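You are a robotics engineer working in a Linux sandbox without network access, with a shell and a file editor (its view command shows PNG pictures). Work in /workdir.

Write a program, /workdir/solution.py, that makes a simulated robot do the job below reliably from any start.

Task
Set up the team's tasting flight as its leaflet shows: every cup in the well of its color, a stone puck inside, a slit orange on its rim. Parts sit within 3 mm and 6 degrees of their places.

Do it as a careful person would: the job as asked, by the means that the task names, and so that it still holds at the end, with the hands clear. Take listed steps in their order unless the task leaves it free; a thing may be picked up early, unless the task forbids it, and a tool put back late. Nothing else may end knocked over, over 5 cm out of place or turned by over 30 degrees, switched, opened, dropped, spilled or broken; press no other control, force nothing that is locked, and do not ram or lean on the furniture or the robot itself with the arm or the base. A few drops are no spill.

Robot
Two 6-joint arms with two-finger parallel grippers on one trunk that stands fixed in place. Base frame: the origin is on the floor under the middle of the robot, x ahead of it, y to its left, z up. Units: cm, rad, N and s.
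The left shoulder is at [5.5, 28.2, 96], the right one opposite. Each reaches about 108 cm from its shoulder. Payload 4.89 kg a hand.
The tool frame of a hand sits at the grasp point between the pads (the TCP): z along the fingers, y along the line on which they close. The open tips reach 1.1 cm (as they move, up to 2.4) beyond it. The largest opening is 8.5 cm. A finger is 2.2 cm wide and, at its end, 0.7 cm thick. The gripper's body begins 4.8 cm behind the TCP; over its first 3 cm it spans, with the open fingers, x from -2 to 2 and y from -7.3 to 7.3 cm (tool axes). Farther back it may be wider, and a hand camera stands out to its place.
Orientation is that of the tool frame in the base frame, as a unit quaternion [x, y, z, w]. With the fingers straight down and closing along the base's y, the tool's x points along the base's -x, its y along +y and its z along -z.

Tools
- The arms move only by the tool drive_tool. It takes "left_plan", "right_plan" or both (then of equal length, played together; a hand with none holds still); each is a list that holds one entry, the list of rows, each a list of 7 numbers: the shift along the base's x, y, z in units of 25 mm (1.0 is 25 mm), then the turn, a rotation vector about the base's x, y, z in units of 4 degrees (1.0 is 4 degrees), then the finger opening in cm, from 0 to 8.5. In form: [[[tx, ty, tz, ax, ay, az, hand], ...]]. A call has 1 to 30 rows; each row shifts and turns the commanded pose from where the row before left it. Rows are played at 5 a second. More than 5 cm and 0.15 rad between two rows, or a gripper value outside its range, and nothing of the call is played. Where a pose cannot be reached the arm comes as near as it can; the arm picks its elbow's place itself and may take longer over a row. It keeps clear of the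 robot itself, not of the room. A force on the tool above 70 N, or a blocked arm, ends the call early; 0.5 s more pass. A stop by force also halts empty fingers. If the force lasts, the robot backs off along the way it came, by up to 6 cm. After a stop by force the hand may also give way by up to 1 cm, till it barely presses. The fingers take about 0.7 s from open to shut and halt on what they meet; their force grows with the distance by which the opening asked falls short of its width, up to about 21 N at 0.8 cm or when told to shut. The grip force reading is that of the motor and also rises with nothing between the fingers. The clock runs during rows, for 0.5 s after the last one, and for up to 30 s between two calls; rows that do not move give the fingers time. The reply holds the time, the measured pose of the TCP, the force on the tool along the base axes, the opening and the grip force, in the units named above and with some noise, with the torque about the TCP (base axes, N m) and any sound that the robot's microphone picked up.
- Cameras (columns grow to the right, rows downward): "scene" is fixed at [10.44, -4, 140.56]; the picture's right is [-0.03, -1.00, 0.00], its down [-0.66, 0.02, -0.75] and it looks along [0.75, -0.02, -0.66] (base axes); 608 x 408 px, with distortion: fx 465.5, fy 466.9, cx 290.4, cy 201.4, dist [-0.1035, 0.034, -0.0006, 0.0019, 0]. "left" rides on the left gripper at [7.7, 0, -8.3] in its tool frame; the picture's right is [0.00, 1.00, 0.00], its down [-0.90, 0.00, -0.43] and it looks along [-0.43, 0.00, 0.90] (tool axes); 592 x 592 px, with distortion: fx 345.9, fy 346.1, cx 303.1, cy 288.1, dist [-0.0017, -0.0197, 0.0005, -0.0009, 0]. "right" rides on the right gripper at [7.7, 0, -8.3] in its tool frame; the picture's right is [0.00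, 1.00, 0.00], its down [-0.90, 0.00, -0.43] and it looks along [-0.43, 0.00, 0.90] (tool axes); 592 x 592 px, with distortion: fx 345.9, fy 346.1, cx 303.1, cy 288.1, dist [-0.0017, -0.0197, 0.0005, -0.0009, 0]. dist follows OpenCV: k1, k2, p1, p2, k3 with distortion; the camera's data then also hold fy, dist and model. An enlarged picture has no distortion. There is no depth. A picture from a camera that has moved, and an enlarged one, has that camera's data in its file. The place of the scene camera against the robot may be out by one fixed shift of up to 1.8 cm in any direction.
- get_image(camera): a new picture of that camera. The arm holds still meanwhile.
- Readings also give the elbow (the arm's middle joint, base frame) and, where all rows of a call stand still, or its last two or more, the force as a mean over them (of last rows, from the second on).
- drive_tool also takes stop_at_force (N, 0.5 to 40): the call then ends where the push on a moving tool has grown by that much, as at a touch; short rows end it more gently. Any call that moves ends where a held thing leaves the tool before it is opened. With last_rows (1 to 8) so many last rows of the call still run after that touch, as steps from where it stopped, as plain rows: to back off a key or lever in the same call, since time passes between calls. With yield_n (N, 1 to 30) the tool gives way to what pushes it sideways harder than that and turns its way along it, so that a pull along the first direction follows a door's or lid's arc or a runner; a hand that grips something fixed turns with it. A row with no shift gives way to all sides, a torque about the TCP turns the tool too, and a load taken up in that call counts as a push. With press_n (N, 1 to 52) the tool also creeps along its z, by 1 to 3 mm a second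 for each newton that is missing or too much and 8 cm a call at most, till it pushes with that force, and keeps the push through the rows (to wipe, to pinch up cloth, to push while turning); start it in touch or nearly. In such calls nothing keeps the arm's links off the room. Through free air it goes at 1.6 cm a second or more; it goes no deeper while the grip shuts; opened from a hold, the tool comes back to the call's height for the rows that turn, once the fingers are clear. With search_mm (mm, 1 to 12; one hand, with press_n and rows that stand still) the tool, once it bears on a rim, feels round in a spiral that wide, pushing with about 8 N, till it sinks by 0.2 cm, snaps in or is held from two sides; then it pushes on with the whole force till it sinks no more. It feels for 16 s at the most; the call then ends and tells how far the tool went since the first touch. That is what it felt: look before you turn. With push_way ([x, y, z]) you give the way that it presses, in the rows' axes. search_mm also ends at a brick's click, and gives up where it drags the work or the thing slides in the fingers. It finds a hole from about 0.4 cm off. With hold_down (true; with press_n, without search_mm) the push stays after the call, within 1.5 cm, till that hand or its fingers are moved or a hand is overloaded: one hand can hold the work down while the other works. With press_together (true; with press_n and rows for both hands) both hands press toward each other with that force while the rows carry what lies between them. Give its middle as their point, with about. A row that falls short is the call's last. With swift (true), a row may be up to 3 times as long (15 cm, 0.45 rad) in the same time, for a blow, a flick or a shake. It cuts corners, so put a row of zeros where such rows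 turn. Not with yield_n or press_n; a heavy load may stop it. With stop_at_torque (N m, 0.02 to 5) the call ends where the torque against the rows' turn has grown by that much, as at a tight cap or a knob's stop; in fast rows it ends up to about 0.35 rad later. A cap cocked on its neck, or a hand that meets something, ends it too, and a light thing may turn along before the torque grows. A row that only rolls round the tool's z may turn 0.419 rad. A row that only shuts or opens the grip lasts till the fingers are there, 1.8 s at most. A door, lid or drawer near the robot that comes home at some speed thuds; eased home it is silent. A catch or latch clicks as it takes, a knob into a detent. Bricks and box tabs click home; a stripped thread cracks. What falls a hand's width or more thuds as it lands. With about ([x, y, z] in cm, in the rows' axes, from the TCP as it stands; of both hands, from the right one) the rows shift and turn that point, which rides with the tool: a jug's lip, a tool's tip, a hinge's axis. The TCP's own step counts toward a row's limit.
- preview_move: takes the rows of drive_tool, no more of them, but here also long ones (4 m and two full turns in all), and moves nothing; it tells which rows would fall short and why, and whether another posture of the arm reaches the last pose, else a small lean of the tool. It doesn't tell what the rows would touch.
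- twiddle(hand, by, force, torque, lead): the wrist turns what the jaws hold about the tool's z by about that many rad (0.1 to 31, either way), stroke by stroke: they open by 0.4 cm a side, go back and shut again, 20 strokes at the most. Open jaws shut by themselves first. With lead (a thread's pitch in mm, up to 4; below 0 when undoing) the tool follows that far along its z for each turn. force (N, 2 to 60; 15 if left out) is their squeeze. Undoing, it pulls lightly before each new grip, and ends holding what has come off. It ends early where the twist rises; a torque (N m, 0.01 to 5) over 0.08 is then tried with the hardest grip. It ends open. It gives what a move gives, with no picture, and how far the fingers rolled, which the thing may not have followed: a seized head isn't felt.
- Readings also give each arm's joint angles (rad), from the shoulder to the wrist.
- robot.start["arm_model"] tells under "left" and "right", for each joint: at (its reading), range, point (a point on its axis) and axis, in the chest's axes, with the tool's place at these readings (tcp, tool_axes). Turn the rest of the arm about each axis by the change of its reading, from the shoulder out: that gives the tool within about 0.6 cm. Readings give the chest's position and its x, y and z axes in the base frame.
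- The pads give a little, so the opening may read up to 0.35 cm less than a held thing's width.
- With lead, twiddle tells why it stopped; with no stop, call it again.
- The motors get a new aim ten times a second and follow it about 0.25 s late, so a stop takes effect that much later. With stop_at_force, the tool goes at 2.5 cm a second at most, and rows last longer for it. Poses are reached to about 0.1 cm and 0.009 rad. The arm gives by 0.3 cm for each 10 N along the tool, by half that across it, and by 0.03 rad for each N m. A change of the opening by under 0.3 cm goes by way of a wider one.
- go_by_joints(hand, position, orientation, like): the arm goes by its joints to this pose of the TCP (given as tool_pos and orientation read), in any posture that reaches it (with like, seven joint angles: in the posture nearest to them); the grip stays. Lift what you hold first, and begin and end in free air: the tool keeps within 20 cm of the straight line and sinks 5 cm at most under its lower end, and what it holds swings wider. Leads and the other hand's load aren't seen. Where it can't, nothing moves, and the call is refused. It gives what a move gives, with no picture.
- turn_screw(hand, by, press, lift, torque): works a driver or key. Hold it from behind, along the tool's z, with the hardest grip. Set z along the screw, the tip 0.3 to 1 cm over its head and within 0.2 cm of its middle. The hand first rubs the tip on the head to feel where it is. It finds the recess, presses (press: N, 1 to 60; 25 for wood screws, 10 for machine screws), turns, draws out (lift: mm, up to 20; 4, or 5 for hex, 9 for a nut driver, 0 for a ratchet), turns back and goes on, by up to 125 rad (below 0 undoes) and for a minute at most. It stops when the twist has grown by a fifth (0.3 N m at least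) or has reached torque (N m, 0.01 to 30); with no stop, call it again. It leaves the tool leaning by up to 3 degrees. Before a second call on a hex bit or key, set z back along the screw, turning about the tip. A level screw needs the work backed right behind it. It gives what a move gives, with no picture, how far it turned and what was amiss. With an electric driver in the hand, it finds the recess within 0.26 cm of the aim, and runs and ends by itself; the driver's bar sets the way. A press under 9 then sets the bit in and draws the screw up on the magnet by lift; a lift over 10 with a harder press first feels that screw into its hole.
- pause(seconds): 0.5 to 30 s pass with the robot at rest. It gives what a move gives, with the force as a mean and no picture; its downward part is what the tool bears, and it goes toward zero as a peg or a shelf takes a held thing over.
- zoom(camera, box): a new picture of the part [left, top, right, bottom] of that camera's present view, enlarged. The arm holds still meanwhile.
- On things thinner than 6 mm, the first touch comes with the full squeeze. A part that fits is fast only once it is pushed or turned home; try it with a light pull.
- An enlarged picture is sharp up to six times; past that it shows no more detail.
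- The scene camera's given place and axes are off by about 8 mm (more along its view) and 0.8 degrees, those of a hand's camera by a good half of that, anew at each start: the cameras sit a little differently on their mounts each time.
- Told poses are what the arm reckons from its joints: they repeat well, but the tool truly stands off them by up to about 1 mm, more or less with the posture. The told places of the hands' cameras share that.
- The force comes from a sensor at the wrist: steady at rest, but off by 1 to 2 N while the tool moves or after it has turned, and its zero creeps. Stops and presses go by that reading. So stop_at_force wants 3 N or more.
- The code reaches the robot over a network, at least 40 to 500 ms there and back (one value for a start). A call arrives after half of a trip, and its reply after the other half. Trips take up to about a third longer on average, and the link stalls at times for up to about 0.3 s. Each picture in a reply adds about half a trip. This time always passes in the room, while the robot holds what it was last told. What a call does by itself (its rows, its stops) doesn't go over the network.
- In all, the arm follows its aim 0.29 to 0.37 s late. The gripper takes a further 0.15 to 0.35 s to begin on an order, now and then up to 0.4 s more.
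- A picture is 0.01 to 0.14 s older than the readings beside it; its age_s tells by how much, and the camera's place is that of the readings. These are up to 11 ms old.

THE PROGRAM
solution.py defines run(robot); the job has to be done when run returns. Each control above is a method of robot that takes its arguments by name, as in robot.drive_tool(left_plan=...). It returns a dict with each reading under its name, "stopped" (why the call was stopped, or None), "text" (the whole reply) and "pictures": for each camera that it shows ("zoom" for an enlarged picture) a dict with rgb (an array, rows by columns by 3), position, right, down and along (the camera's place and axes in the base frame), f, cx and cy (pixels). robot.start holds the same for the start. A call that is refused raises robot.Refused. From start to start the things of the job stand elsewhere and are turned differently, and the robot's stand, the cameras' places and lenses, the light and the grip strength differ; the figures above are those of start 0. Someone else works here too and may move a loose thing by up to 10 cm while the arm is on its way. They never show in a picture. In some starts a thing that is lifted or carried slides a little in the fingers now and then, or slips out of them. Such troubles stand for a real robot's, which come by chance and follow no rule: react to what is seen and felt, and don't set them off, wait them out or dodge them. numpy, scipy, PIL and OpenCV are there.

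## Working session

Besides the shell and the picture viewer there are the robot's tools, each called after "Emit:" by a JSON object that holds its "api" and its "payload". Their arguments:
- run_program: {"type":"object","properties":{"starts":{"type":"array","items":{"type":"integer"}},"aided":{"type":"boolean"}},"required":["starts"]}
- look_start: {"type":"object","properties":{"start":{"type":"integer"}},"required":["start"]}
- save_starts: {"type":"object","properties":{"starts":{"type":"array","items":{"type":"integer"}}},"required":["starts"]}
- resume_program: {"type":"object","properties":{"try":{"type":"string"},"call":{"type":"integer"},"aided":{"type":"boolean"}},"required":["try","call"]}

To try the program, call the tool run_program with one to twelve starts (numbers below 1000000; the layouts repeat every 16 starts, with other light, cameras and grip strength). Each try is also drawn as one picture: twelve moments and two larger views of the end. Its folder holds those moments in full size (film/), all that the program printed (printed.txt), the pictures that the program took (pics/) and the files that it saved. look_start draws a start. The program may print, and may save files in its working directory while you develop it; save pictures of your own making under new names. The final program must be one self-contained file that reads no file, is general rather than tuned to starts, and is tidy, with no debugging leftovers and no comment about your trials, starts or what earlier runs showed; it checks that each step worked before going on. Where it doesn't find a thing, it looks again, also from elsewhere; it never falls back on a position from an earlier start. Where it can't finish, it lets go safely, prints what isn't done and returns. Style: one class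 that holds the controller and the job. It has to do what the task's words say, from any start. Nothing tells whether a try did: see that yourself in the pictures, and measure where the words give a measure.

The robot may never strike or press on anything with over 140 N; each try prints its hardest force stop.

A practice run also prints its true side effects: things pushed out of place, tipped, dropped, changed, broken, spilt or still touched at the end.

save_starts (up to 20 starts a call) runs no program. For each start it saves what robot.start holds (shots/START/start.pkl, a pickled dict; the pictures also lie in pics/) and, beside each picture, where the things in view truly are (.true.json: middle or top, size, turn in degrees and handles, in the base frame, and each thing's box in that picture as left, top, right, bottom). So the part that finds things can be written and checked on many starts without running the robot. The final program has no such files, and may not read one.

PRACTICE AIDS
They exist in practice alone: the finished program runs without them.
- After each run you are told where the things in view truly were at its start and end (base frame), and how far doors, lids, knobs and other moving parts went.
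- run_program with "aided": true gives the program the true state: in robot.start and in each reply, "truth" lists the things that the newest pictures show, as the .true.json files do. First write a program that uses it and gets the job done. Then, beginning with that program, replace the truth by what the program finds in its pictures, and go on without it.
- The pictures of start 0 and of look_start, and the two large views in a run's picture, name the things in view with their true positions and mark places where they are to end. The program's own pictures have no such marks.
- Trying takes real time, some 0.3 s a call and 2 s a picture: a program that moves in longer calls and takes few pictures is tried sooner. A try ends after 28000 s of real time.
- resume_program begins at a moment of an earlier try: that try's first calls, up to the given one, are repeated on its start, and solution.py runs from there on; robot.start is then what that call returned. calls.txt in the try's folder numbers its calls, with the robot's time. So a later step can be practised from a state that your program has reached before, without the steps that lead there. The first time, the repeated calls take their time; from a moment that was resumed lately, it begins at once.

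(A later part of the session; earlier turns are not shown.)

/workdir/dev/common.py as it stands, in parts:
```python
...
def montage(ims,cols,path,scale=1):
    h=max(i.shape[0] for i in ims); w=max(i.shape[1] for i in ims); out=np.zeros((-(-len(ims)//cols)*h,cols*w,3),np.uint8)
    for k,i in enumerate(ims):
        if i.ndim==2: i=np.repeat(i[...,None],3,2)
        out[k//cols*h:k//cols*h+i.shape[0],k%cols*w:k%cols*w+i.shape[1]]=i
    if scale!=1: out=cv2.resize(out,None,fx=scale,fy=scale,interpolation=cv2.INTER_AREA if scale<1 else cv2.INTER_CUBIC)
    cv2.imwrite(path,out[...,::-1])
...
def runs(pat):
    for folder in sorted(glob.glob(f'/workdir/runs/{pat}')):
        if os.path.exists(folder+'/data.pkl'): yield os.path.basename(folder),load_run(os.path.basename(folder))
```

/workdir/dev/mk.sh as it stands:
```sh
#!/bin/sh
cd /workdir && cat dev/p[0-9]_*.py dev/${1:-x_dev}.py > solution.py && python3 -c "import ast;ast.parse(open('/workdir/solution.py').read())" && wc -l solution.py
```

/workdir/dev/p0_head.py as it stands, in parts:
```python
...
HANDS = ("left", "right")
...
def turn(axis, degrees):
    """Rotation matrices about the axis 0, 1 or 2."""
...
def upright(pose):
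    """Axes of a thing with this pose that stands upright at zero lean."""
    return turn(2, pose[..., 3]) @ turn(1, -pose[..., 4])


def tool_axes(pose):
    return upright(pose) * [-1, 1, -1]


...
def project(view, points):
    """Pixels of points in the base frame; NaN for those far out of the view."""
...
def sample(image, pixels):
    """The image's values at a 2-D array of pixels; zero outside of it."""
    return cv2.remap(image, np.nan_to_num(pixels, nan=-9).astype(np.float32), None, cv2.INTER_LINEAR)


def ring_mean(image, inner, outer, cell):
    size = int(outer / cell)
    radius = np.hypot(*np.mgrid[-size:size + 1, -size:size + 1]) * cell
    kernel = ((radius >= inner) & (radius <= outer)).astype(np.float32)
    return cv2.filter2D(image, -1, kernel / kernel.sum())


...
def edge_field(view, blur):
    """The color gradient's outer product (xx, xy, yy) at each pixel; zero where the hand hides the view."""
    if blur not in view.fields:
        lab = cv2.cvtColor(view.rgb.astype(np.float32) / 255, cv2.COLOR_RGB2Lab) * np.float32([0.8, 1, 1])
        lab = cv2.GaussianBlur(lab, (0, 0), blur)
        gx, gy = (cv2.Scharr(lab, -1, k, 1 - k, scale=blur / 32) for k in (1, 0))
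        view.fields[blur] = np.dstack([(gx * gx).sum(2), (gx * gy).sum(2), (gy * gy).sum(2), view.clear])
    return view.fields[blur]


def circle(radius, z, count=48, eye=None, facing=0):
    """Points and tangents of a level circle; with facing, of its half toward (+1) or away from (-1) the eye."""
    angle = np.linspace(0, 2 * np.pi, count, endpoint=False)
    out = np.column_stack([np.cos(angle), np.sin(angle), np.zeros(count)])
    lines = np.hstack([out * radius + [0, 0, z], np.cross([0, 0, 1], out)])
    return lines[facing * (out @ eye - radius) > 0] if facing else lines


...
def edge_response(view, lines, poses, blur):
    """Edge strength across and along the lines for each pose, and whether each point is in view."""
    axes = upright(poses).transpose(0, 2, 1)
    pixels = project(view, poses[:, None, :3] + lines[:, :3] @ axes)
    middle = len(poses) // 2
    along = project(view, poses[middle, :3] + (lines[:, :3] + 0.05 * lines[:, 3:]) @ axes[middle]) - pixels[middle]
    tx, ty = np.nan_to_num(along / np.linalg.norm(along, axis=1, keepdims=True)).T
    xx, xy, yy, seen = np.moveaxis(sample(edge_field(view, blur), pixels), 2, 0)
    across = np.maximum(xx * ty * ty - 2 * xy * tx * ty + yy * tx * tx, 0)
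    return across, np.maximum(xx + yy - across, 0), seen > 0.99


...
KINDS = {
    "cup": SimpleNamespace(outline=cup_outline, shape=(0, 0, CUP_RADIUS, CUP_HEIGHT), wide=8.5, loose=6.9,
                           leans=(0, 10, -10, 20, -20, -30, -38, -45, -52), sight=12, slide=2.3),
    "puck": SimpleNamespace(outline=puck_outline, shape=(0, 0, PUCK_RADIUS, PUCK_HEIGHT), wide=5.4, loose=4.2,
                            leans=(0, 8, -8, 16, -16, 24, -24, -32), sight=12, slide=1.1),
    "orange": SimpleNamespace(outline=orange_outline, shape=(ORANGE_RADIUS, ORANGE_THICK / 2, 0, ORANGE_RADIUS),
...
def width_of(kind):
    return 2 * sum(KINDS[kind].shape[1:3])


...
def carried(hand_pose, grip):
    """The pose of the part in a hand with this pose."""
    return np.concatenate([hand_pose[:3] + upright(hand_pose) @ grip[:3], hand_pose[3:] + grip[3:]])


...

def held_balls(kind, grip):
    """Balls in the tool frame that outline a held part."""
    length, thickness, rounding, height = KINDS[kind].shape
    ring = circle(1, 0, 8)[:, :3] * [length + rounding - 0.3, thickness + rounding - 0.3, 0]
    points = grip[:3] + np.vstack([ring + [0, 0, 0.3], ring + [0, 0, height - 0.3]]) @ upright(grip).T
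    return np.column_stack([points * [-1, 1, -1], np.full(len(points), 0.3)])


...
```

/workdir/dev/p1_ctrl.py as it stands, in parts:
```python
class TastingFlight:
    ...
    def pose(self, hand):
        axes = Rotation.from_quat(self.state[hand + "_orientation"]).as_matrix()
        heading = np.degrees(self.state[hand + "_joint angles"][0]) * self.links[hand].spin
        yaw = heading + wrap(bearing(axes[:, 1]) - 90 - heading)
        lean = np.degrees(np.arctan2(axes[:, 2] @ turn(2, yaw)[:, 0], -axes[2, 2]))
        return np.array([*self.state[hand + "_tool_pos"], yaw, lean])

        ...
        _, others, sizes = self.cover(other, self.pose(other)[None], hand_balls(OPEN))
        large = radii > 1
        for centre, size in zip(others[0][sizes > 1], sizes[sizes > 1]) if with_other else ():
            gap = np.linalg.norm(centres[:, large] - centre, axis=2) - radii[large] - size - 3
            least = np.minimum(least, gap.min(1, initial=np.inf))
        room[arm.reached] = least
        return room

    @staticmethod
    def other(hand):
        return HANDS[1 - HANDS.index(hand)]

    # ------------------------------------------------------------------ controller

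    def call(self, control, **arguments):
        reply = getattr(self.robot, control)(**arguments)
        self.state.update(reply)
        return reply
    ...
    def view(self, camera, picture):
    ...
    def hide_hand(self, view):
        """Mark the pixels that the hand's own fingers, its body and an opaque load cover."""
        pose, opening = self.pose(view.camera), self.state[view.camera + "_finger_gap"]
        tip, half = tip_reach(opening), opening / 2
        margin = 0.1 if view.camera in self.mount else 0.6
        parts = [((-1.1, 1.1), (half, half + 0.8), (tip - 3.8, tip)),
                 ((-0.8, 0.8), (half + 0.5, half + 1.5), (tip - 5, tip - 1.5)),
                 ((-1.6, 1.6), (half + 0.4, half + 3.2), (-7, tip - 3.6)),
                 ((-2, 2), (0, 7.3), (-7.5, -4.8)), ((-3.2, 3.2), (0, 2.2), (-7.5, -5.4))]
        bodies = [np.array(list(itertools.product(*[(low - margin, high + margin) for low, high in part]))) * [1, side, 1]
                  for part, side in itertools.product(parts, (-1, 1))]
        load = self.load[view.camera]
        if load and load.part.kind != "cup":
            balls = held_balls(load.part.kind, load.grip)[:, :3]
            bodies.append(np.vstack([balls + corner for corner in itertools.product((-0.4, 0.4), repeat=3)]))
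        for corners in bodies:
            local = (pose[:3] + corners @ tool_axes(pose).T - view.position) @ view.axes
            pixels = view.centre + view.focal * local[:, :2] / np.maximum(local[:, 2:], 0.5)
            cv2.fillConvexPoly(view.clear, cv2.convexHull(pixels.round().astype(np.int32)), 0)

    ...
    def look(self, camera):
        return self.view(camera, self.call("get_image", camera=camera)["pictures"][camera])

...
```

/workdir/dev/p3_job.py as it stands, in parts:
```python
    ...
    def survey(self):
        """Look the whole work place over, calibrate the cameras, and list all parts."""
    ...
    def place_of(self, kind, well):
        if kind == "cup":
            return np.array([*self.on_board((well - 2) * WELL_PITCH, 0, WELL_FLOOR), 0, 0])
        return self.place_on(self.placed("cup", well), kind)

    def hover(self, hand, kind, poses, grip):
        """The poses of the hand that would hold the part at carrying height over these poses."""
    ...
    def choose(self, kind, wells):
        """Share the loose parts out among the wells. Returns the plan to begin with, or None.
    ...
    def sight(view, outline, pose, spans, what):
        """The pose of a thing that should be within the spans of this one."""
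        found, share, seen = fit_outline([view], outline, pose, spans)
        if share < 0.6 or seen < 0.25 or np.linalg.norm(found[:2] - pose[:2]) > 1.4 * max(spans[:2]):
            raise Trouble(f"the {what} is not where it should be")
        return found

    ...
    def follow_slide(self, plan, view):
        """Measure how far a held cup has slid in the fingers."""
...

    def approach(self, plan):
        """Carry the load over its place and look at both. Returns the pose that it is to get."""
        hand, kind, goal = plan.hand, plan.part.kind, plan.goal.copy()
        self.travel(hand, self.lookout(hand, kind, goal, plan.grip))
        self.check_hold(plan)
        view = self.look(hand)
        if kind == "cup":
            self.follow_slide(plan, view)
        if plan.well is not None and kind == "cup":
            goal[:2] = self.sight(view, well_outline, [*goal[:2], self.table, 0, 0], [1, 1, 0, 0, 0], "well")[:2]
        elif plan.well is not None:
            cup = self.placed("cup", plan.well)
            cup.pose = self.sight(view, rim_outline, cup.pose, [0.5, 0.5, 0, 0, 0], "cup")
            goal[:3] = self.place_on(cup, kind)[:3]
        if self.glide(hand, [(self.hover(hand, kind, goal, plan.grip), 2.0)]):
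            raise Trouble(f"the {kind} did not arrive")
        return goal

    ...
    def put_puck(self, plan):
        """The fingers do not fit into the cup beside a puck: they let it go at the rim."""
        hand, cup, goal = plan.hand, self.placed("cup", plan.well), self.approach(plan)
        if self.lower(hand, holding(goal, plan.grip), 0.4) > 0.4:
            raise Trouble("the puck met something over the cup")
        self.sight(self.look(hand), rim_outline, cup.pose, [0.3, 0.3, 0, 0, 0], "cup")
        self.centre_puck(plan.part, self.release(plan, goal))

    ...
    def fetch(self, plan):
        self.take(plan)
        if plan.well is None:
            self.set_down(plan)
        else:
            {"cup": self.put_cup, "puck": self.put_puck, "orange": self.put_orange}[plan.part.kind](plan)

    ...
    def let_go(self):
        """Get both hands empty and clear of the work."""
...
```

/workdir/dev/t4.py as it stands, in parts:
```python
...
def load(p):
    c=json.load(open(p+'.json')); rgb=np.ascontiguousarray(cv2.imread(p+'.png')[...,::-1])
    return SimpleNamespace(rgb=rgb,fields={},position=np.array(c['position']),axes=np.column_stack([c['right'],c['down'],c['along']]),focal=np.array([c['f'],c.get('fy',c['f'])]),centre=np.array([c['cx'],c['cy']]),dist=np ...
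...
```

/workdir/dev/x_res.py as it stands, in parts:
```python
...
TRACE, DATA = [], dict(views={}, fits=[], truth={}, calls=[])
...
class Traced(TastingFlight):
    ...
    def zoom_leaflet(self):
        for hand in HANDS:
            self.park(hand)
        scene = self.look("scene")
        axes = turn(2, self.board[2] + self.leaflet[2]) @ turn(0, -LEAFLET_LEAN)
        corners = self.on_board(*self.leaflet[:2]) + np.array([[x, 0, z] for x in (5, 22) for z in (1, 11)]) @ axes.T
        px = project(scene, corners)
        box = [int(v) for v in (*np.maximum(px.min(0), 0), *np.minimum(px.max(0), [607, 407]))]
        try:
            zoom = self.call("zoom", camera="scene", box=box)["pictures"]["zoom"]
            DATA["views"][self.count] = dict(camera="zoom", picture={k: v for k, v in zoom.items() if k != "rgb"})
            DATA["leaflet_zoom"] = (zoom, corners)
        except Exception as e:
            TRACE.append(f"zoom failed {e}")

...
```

View /tmp/m.png

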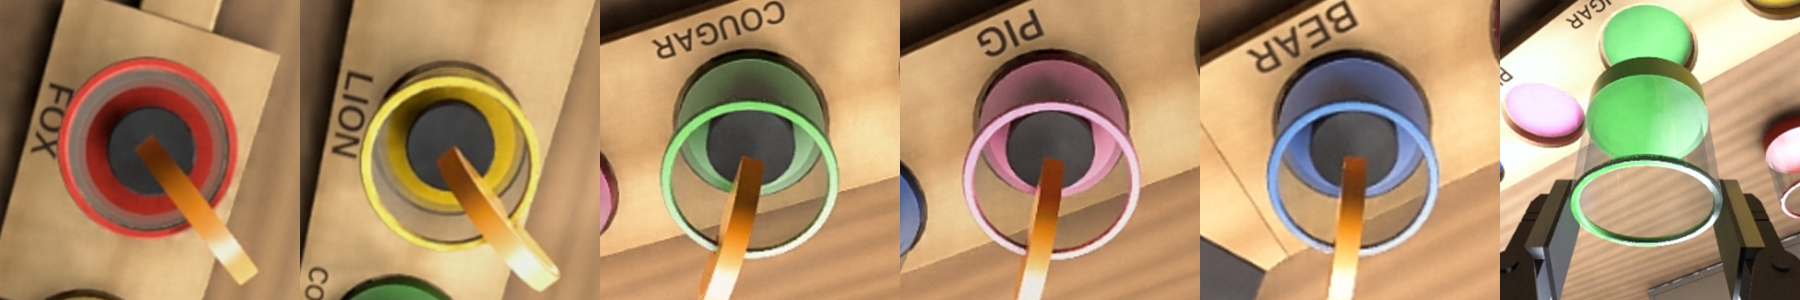

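```bash
cd /workdir/dev && cat > t38.py <<'E'
from common import *
import re
# slides: truth of the held part against the plan
for name,D in runs(sys.argv[1]):
    f=D['f']; txt=open(D['folder']+'/trace.txt').read()
    takes=[(int(m.group(2)),m.group(1),m.group(3),float(m.group(4))) for m in re.finditer(r'take (\w+) call (\d+) t\d+ (\w+) lean (\S+)',txt)]
    out=[]
    for k,(c0,kind,hand,lean) in enumerate(takes):
        c1=takes[k+1][0] if k+1<len(takes) else 9999
        ref=None; last=0
        for c in sorted(D['views']):
            if not c0<c<=c1 or D['views'][c]['camera']!=hand: continue
            f.state.update(D['views'][c]['state']); p=f.pose(hand); gap=f.state[hand+'_finger_gap']
            near=[t for t in D['truth'].get(c,[]) if kind in t['name'] and np.linalg.norm(np.array(t['centre'])-p[:3])<6]
            if not near: continue
            t=min(near,key=lambda t:np.linalg.norm(np.array(t['centre'])-p[:3]))
            rel=(np.array(t['centre'])-p[:3])@turn(2,p[3])
            if abs(gap-KINDS[kind].wide)<.2 and np.linalg.norm(rel)<3.2: ref=rel
            elif ref is not None and abs(gap-width_of(kind))<.3:
                d=rel-ref
                if np.abs(d).max()>last+.17 or t['tilt']>2: out.append(f"{kind}@{c} {d} tilt {t['tilt']}"); last=np.abs(d).max()
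    print(name,out)
E
python3 t38.py '0[12][07]_*'; python3 t38.py '012*'
cat > t39.py <<'E'
from common import *
import re
rows=[]
for name,D in runs(sys.argv[1]):
    f=D['f']; fits=D['fits']
    for a,b in zip(fits,fits[1:]):
        if a[1]=='rim_outline' and b[1]=='puck_outline' and a[0]==b[0] and b[4][1]>.7:
            c=a[0][0]; T=D['truth'][c]; rim,puck=a[4][0],b[4][0]
            tc=[t for t in T if 'cup' in t['name'] and np.linalg.norm(t['centre'][:2]-rim[:2])<1]; tp=[t for t in T if 'puck' in t['name'] and np.linalg.norm(t['centre'][:2]-rim[:2])<1.3]
            if not tc or not tp: continue
            err=(puck-rim)[:2]-(np.array(tp[0]['centre'])-tc[0]['centre'])[:2]
            d=rim[:3]+[0,0,3]-D['views'][c]['picture']['position']; u=d[:2]/np.linalg.norm(d[:2])
            rows.append((np.degrees(np.arctan2(np.hypot(*d[:2]),-d[2])),err@u,np.cross(u,err)))
R=np.array(rows)
for a0,a1 in ((0,8),(8,16),(16,24),(24,50)):
    m=(R[:,0]>=a0)&(R[:,0]<a1); print(a0,a1,m.sum(),R[m,1:].mean(0),R[m,1:].std(0))
E
python3 t39.py '0[12][07]_*' 2>/dev/null
```

```text
017_start12 ['orange@250 [ 0.1   0.22 -0.06] tilt 0']
017_start14 []
017_start2 []
017_start47 []
020_start48 ['puck@182 [-0.02  0.02 -0.3 ] tilt 0', 'puck@204 [ 0.02  0.07 -0.87] tilt 1']
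020_start49 []
020_start51 []
020_start52 []
020_start53 ['cup@40 [-0.06  0.09 -2.29] tilt 0', 'orange@317 [-0.13 -0.01 -0.39] tilt 0']
020_start54 ['puck@136 [ 0.07 -0.18  0.  ] tilt 0']
020_start55 []
020_start56 ['orange@241 [ 0.05  0.19 -0.02] tilt 0']
020_start57 []
020_start58 ['puck@146 [ 0.02 -0.08 -0.17] tilt 1']
020_start59 ['puck@193 [ 0.12  0.2  -0.02] tilt 0']
020_start63 []
012_start1 ['cup@34 [-0.04  0.17  0.05] tilt 0', 'cup@50 [-0.01  0.02 -2.05] tilt 2']
012_start10 ['puck@219 [ 0.01 -0.   -0.36] tilt 0', 'puck@238 [-0.7  -0.1   0.14] tilt 22']
012_start15 ['puck@215 [-0.19  0.01 -0.03] tilt 5']
012_start18 []
012_start21 []
012_start22 []
012_start27 ['cup@53 [0.01 0.19 0.06] tilt 0']
012_start28 ['puck@133 [-0.01  0.18  0.02] tilt 0', 'puck@186 [-0.16  0.06 -0.02] tilt 5']
012_start3 ['cup@61 [ 0.1   0.22 -0.11] tilt 0']
012_start4 []
012_start7 ['puck@131 [-0.06  0.18 -0.01] tilt 0']
012_start8 []
0 8 85 [-0.02 -0.  ] [0.05 0.04]
8 16 50 [-0.04 -0.  ] [0.05 0.05]
16 24 6 [-0.07 -0.03] [0.04 0.03]
24 50 76 [-0.06 -0.01] [0.04 0.04]
```

```bash
cd /workdir/dev && python3 - <<'E'
def sub(fn,a,b):
    s=open(fn).read(); assert s.count(a)==1,(fn,a,s.count(a)); open(fn,'w').write(s.replace(a,b))
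# masks kept apart from the edge fields
sub('p0_head.py','''at each pixel; zero where the hand hides the view."""''','''at each pixel."""''')
sub('p0_head.py','''(gy * gy).sum(2), view.clear])''','''(gy * gy).sum(2)])''')
sub('p0_head.py','''    xx, xy, yy, seen = np.moveaxis(sample(edge_field(view, blur), pixels), 2, 0)''','''    xx, xy, yy = np.moveaxis(sample(edge_field(view, blur), pixels), 2, 0)''')
sub('p0_head.py','''np.maximum(xx + yy - across, 0), seen > 0.99''','''np.maximum(xx + yy - across, 0), sample(view.clear, pixels) > 0.99''')
sub('p0_head.py','''def ring_mean(''','''def hide(view, points):
    """Leave out of the view what a convex body with these corners covers."""
    local = (points - view.position) @ view.axes
    pixels = view.centre + view.focal * local[:, :2] / np.maximum(local[:, 2:], 0.5)
    cv2.fillConvexPoly(view.clear, cv2.convexHull(pixels.round().astype(np.int32)), 0)


def ring_mean(''')
sub('p0_head.py','''def held_balls(kind, grip):
    """Balls in the tool frame that outline a held part."""
    length, thickness, rounding, height = KINDS[kind].shape
    ring = circle(1, 0, 8)[:, :3] * [length + rounding - 0.3, thickness + rounding - 0.3, 0]
    points = grip[:3] + np.vstack([ring + [0, 0, 0.3], ring + [0, 0, height - 0.3]]) @ upright(grip).T
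    return np.column_stack([points * [-1, 1, -1], np.full(len(points), 0.3)])
''','''def hull(kind, pose, margin):
    """Points on the surface of a part that has grown by the margin."""
    length, thickness, rounding, height = KINDS[kind].shape
    if rounding:
        points = np.vstack([circle(rounding + margin, z, 12)[:, :3] for z in (-margin, height + margin)])
    else:
        arc = circle(length + margin, 0, 16)[:9]
        points = np.vstack([arc[:, [0, 2, 1]] + [0, side * (thickness + margin), 0] for side in (-1, 1)])
    return pose[:3] + points @ upright(pose).T


def held_balls(kind, grip):
    """Balls in the tool frame that outline a held part."""
    points = hull(kind, grip, -0.3)
    return np.column_stack([points * [-1, 1, -1], np.full(len(points), 0.3)])
''')
s=open('p1_ctrl.py').read()
a=s.index('        bodies = [np.array(list(itertools.product'); b=s.index('    @staticmethod\n    def remount')
s=s[:a]+'''        for part, side in itertools.product(parts, (-1, 1)):
            corners = np.array(list(itertools.product(*[(low - margin, high + margin) for low, high in part])))
            hide(view, pose[:3] + corners * [1, side, 1] @ tool_axes(pose).T)

'''+s[b:]
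s=s.replace("the hand's own fingers, its body and an opaque load cover","the hand's own fingers and body cover")
open('p1_ctrl.py','w').write(s)
sub('p3_job.py','''        if kind == "cup":
            self.follow_slide(plan, view)
        if plan.well is not None and kind == "cup":
''','''        if kind == "cup":
            self.follow_slide(plan, view)
        self.hide_load(plan, view)
        if plan.well is not None and kind == "cup":
''')
sub('p3_job.py','''    def approach(self, plan):''','''    def hide_load(self, plan, view):
        hide(view, hull(plan.part.kind, carried(self.pose(plan.hand), plan.grip), 0.2))
        return view

    def approach(self, plan):''')
sub('p3_job.py','''        self.sight(self.look(hand), rim_outline, cup.pose, [0.3, 0.3, 0, 0, 0], "cup")
        self.centre_puck''','''        self.sight(self.hide_load(plan, self.look(hand)), rim_outline, cup.pose, [0.3, 0.3, 0, 0, 0], "cup")
        self.centre_puck''')
E
cat > x_drop_body.py <<'E'

class Dropper(Traced):
    """Lets things fall in mid-carry."""
    armed = None

    def call(self, control, **arguments):
        for hand in HANDS:
            rows = arguments.get(hand + "_plan", [[]])[0]
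            if self.armed is not None and self.load[hand] and len(rows) > 3 and sys._getframe(2).f_code.co_name in self.armed[1] \
                    and "stop_at_force" not in arguments:
                first = int(self.armed[0] * (len(rows) - 3))
                for row in rows[first:first + 5]:
                    row[6] = width_of(self.load[hand].part.kind) + 0.45
                TRACE.append(f"DROP {self.load[hand].part.kind} call {self.count + 1} row {first}/{len(rows)}")
                self.armed = None
        return super().call(control, **arguments)
E
cat > b_dropall.py <<'E'

def run(robot):
    f = Dropper(robot)
    rng = np.random.default_rng(int(abs(robot.start["pictures"]["scene"]["f"]) * 1000))
    mode = MODES[int(rng.integers(len(MODES)))]
    try:
        f.survey()
        for kind in ("cup",) if mode == "cup" else ("cup", mode):
            wells = list(range(5))
            while wells:
                plan = f.choose(kind, wells)
                if plan is None: break
                if plan.well is not None: wells.remove(plan.well)
                if kind == mode: f.armed = (rng.random(), ("travel",))
                try:
                    f.fetch(plan)
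                except Trouble as t:
                    TRACE.append(f"TROUBLE {t}")
                    f.armed = None
                    f.let_go()
                    if kind == mode: f.parts.remove(plan.part)
                    else: wells.append(plan.well); f.survey()
        f.survey()
    except Exception:
        print(traceback.format_exc()[-400:]); TRACE.append(traceback.format_exc())
    print(mode)
    open("trace.txt", "w").write("\n".join(TRACE) + "\n")
    DATA.update(mount=f.mount, board=f.board, start=robot.start)
    pickle.dump(DATA, open("data.pkl", "wb"))
MODES = ("cup", "puck", "orange")
E
cat > t40.py <<'E'
from common import *
ims=[]
for name,D in runs(sys.argv[1]):
    if 'leaflet_zoom' in D:
        z=D['leaflet_zoom'][0]['rgb']; im=cv2.resize(z,(400,int(400*z.shape[0]/z.shape[1]))); im=np.ascontiguousarray(im[:300]); cv2.putText(im,name[-2:],(3,18),0,.6,(255,0,0),2); ims.append(im)
montage(ims,4,'/tmp/m.png')
E
python3 t40.py '0[12][07]_*'
```

```text
(no output)
```

View /tmp/m.png

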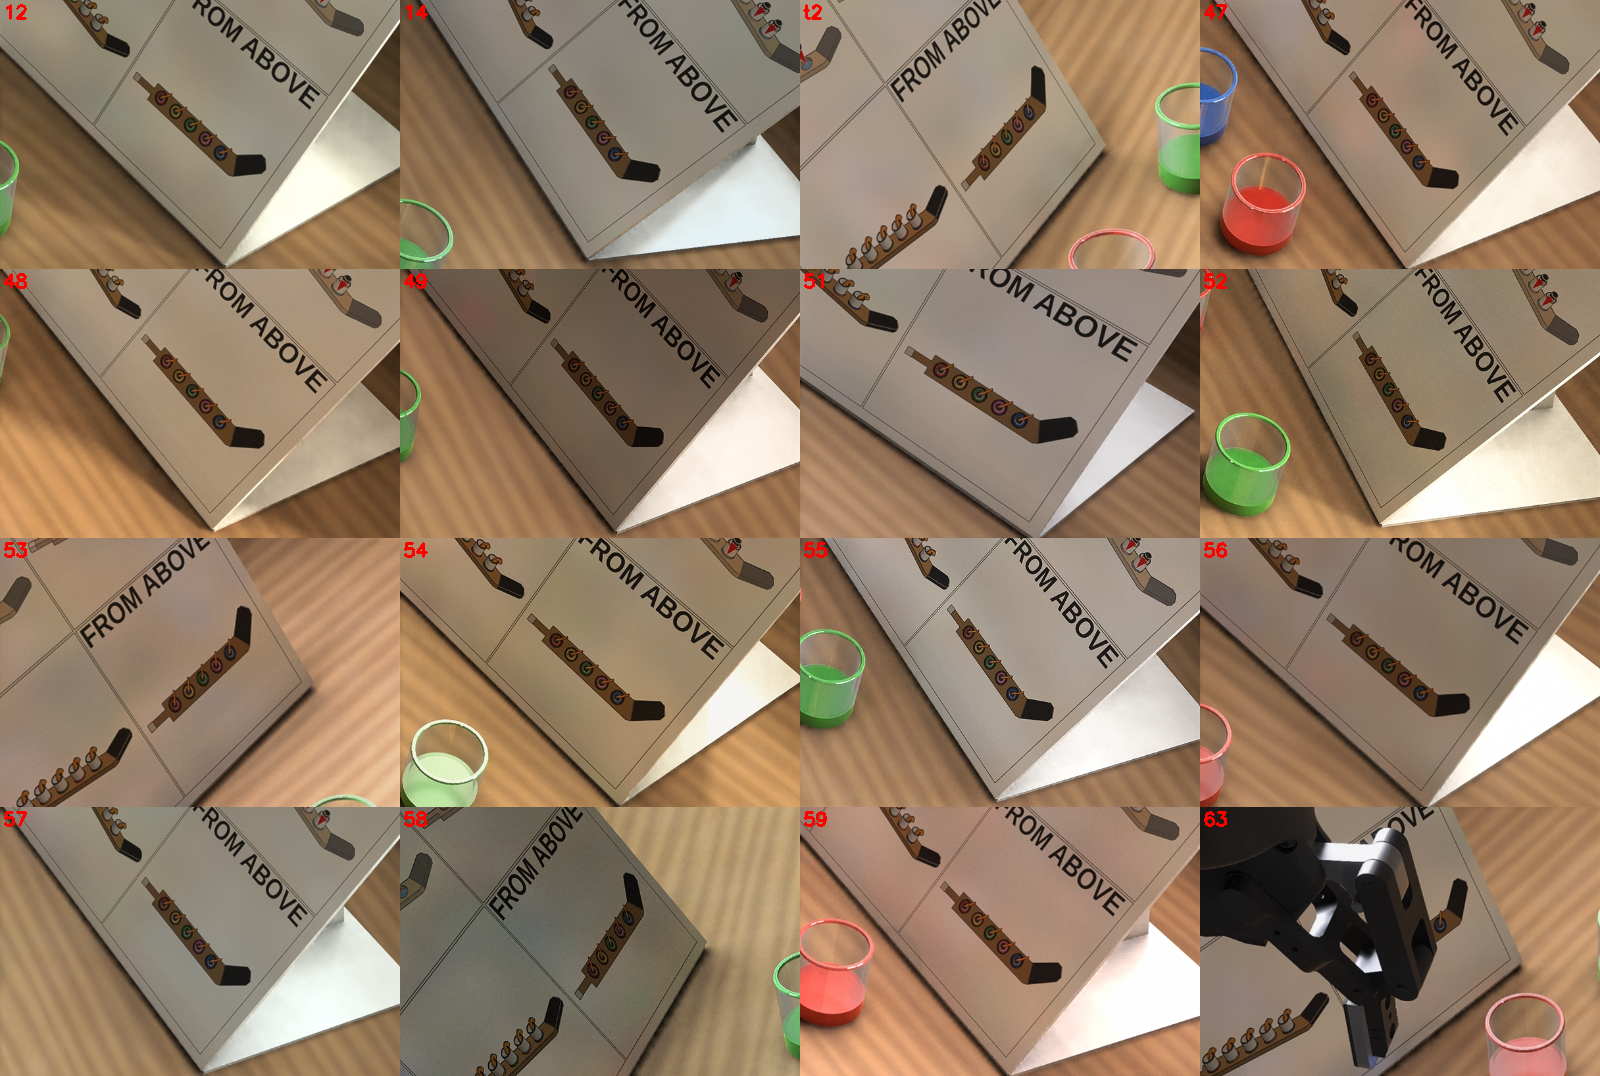

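```bash
cd /workdir/dev && cat > t41.py <<'E'
from common import *
ims=[]; ref=None
for name,D in runs(sys.argv[1]):
    if 'leaflet_zoom' not in D: continue
    z,corners=D['leaflet_zoom']; f=D['f']
    v=f.view('scene',z); v.dist=np.zeros(5)
    c00,c01,c10,c11=corners  # (x5,z1),(x5,z11),(x22,z1),(x22,z11)
    u,w=np.meshgrid(np.linspace(-.1,1.1,800),np.linspace(1.1,-.1,470))
    P=c00+u[...,None]*(c10-c00)+w[...,None]*(c01-c00)
    im=sample(v.rgb,project(v,P))
    g=cv2.cvtColor(im,cv2.COLOR_RGB2GRAY).astype(np.float32); g=g/(cv2.GaussianBlur(g,(0,0),40)+5)
    if ref is None: ref=g; x0,y0=150,130; T=g[y0:y0+230,x0:x0+480].copy()
    else:
        r=cv2.matchTemplate(g,T,cv2.TM_CCOEFF_NORMED); y,x=np.unravel_index(r.argmax(),r.shape)
        H=np.array([[1,0,x],[0,1,y],[0,0,1]],np.float32)
        try: cc,H=cv2.findTransformECC(T,g,H,cv2.MOTION_HOMOGRAPHY,(3,200,1e-6),None,5)
        except Exception: cc=0
        im=cv2.warpPerspective(im,H,(480,230),flags=cv2.WARP_INVERSE_MAP|cv2.INTER_CUBIC); print(name,round(cc,3))
    if im.shape[0]>230: im=im[y0:y0+230,x0:x0+480]
    im=np.clip(im*(200/np.median(im)),0,255).astype(np.uint8)[40:200].copy(); cv2.putText(im,name[-2:],(3,18),0,.6,(255,0,0),2); ims.append(im)
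montage(ims,4,'/tmp/m.png')
E
python3 t41.py '0[12][07]_*' | tr '\n' ' '
```

```text
017_start14 0.998 017_start2 0.998 017_start47 0.999 020_start48 0.998 020_start49 0.997 020_start51 0.999 020_start52 0.997 020_start53 0.998 020_start54 0.998 020_start55 0.996 020_start56 0.999 020_start57 0.999 020_start58 0.996 020_start59 0.998 020_start63 0.489 
```

View /tmp/m.png

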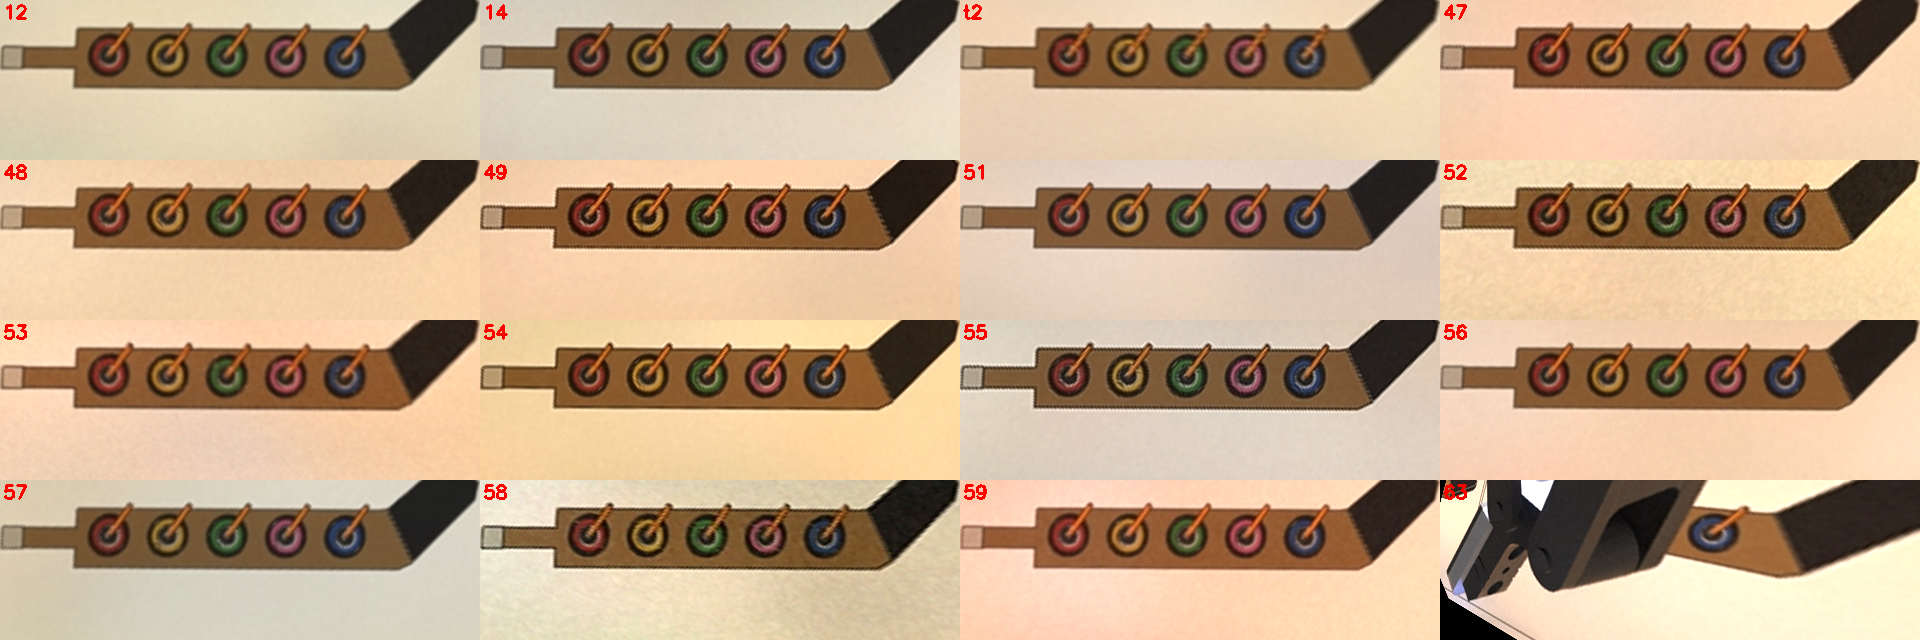

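```bash
cd /workdir/dev
python3 - <<'E'
base=open('x_dev.py').read().split('def run(robot)')[0]
open('x_tmp.py','w').write(base+open('x_drop_body.py').read()+open('b_dropall.py').read())
E
./mk.sh x_tmp
```

```text
1575 solution.py
```

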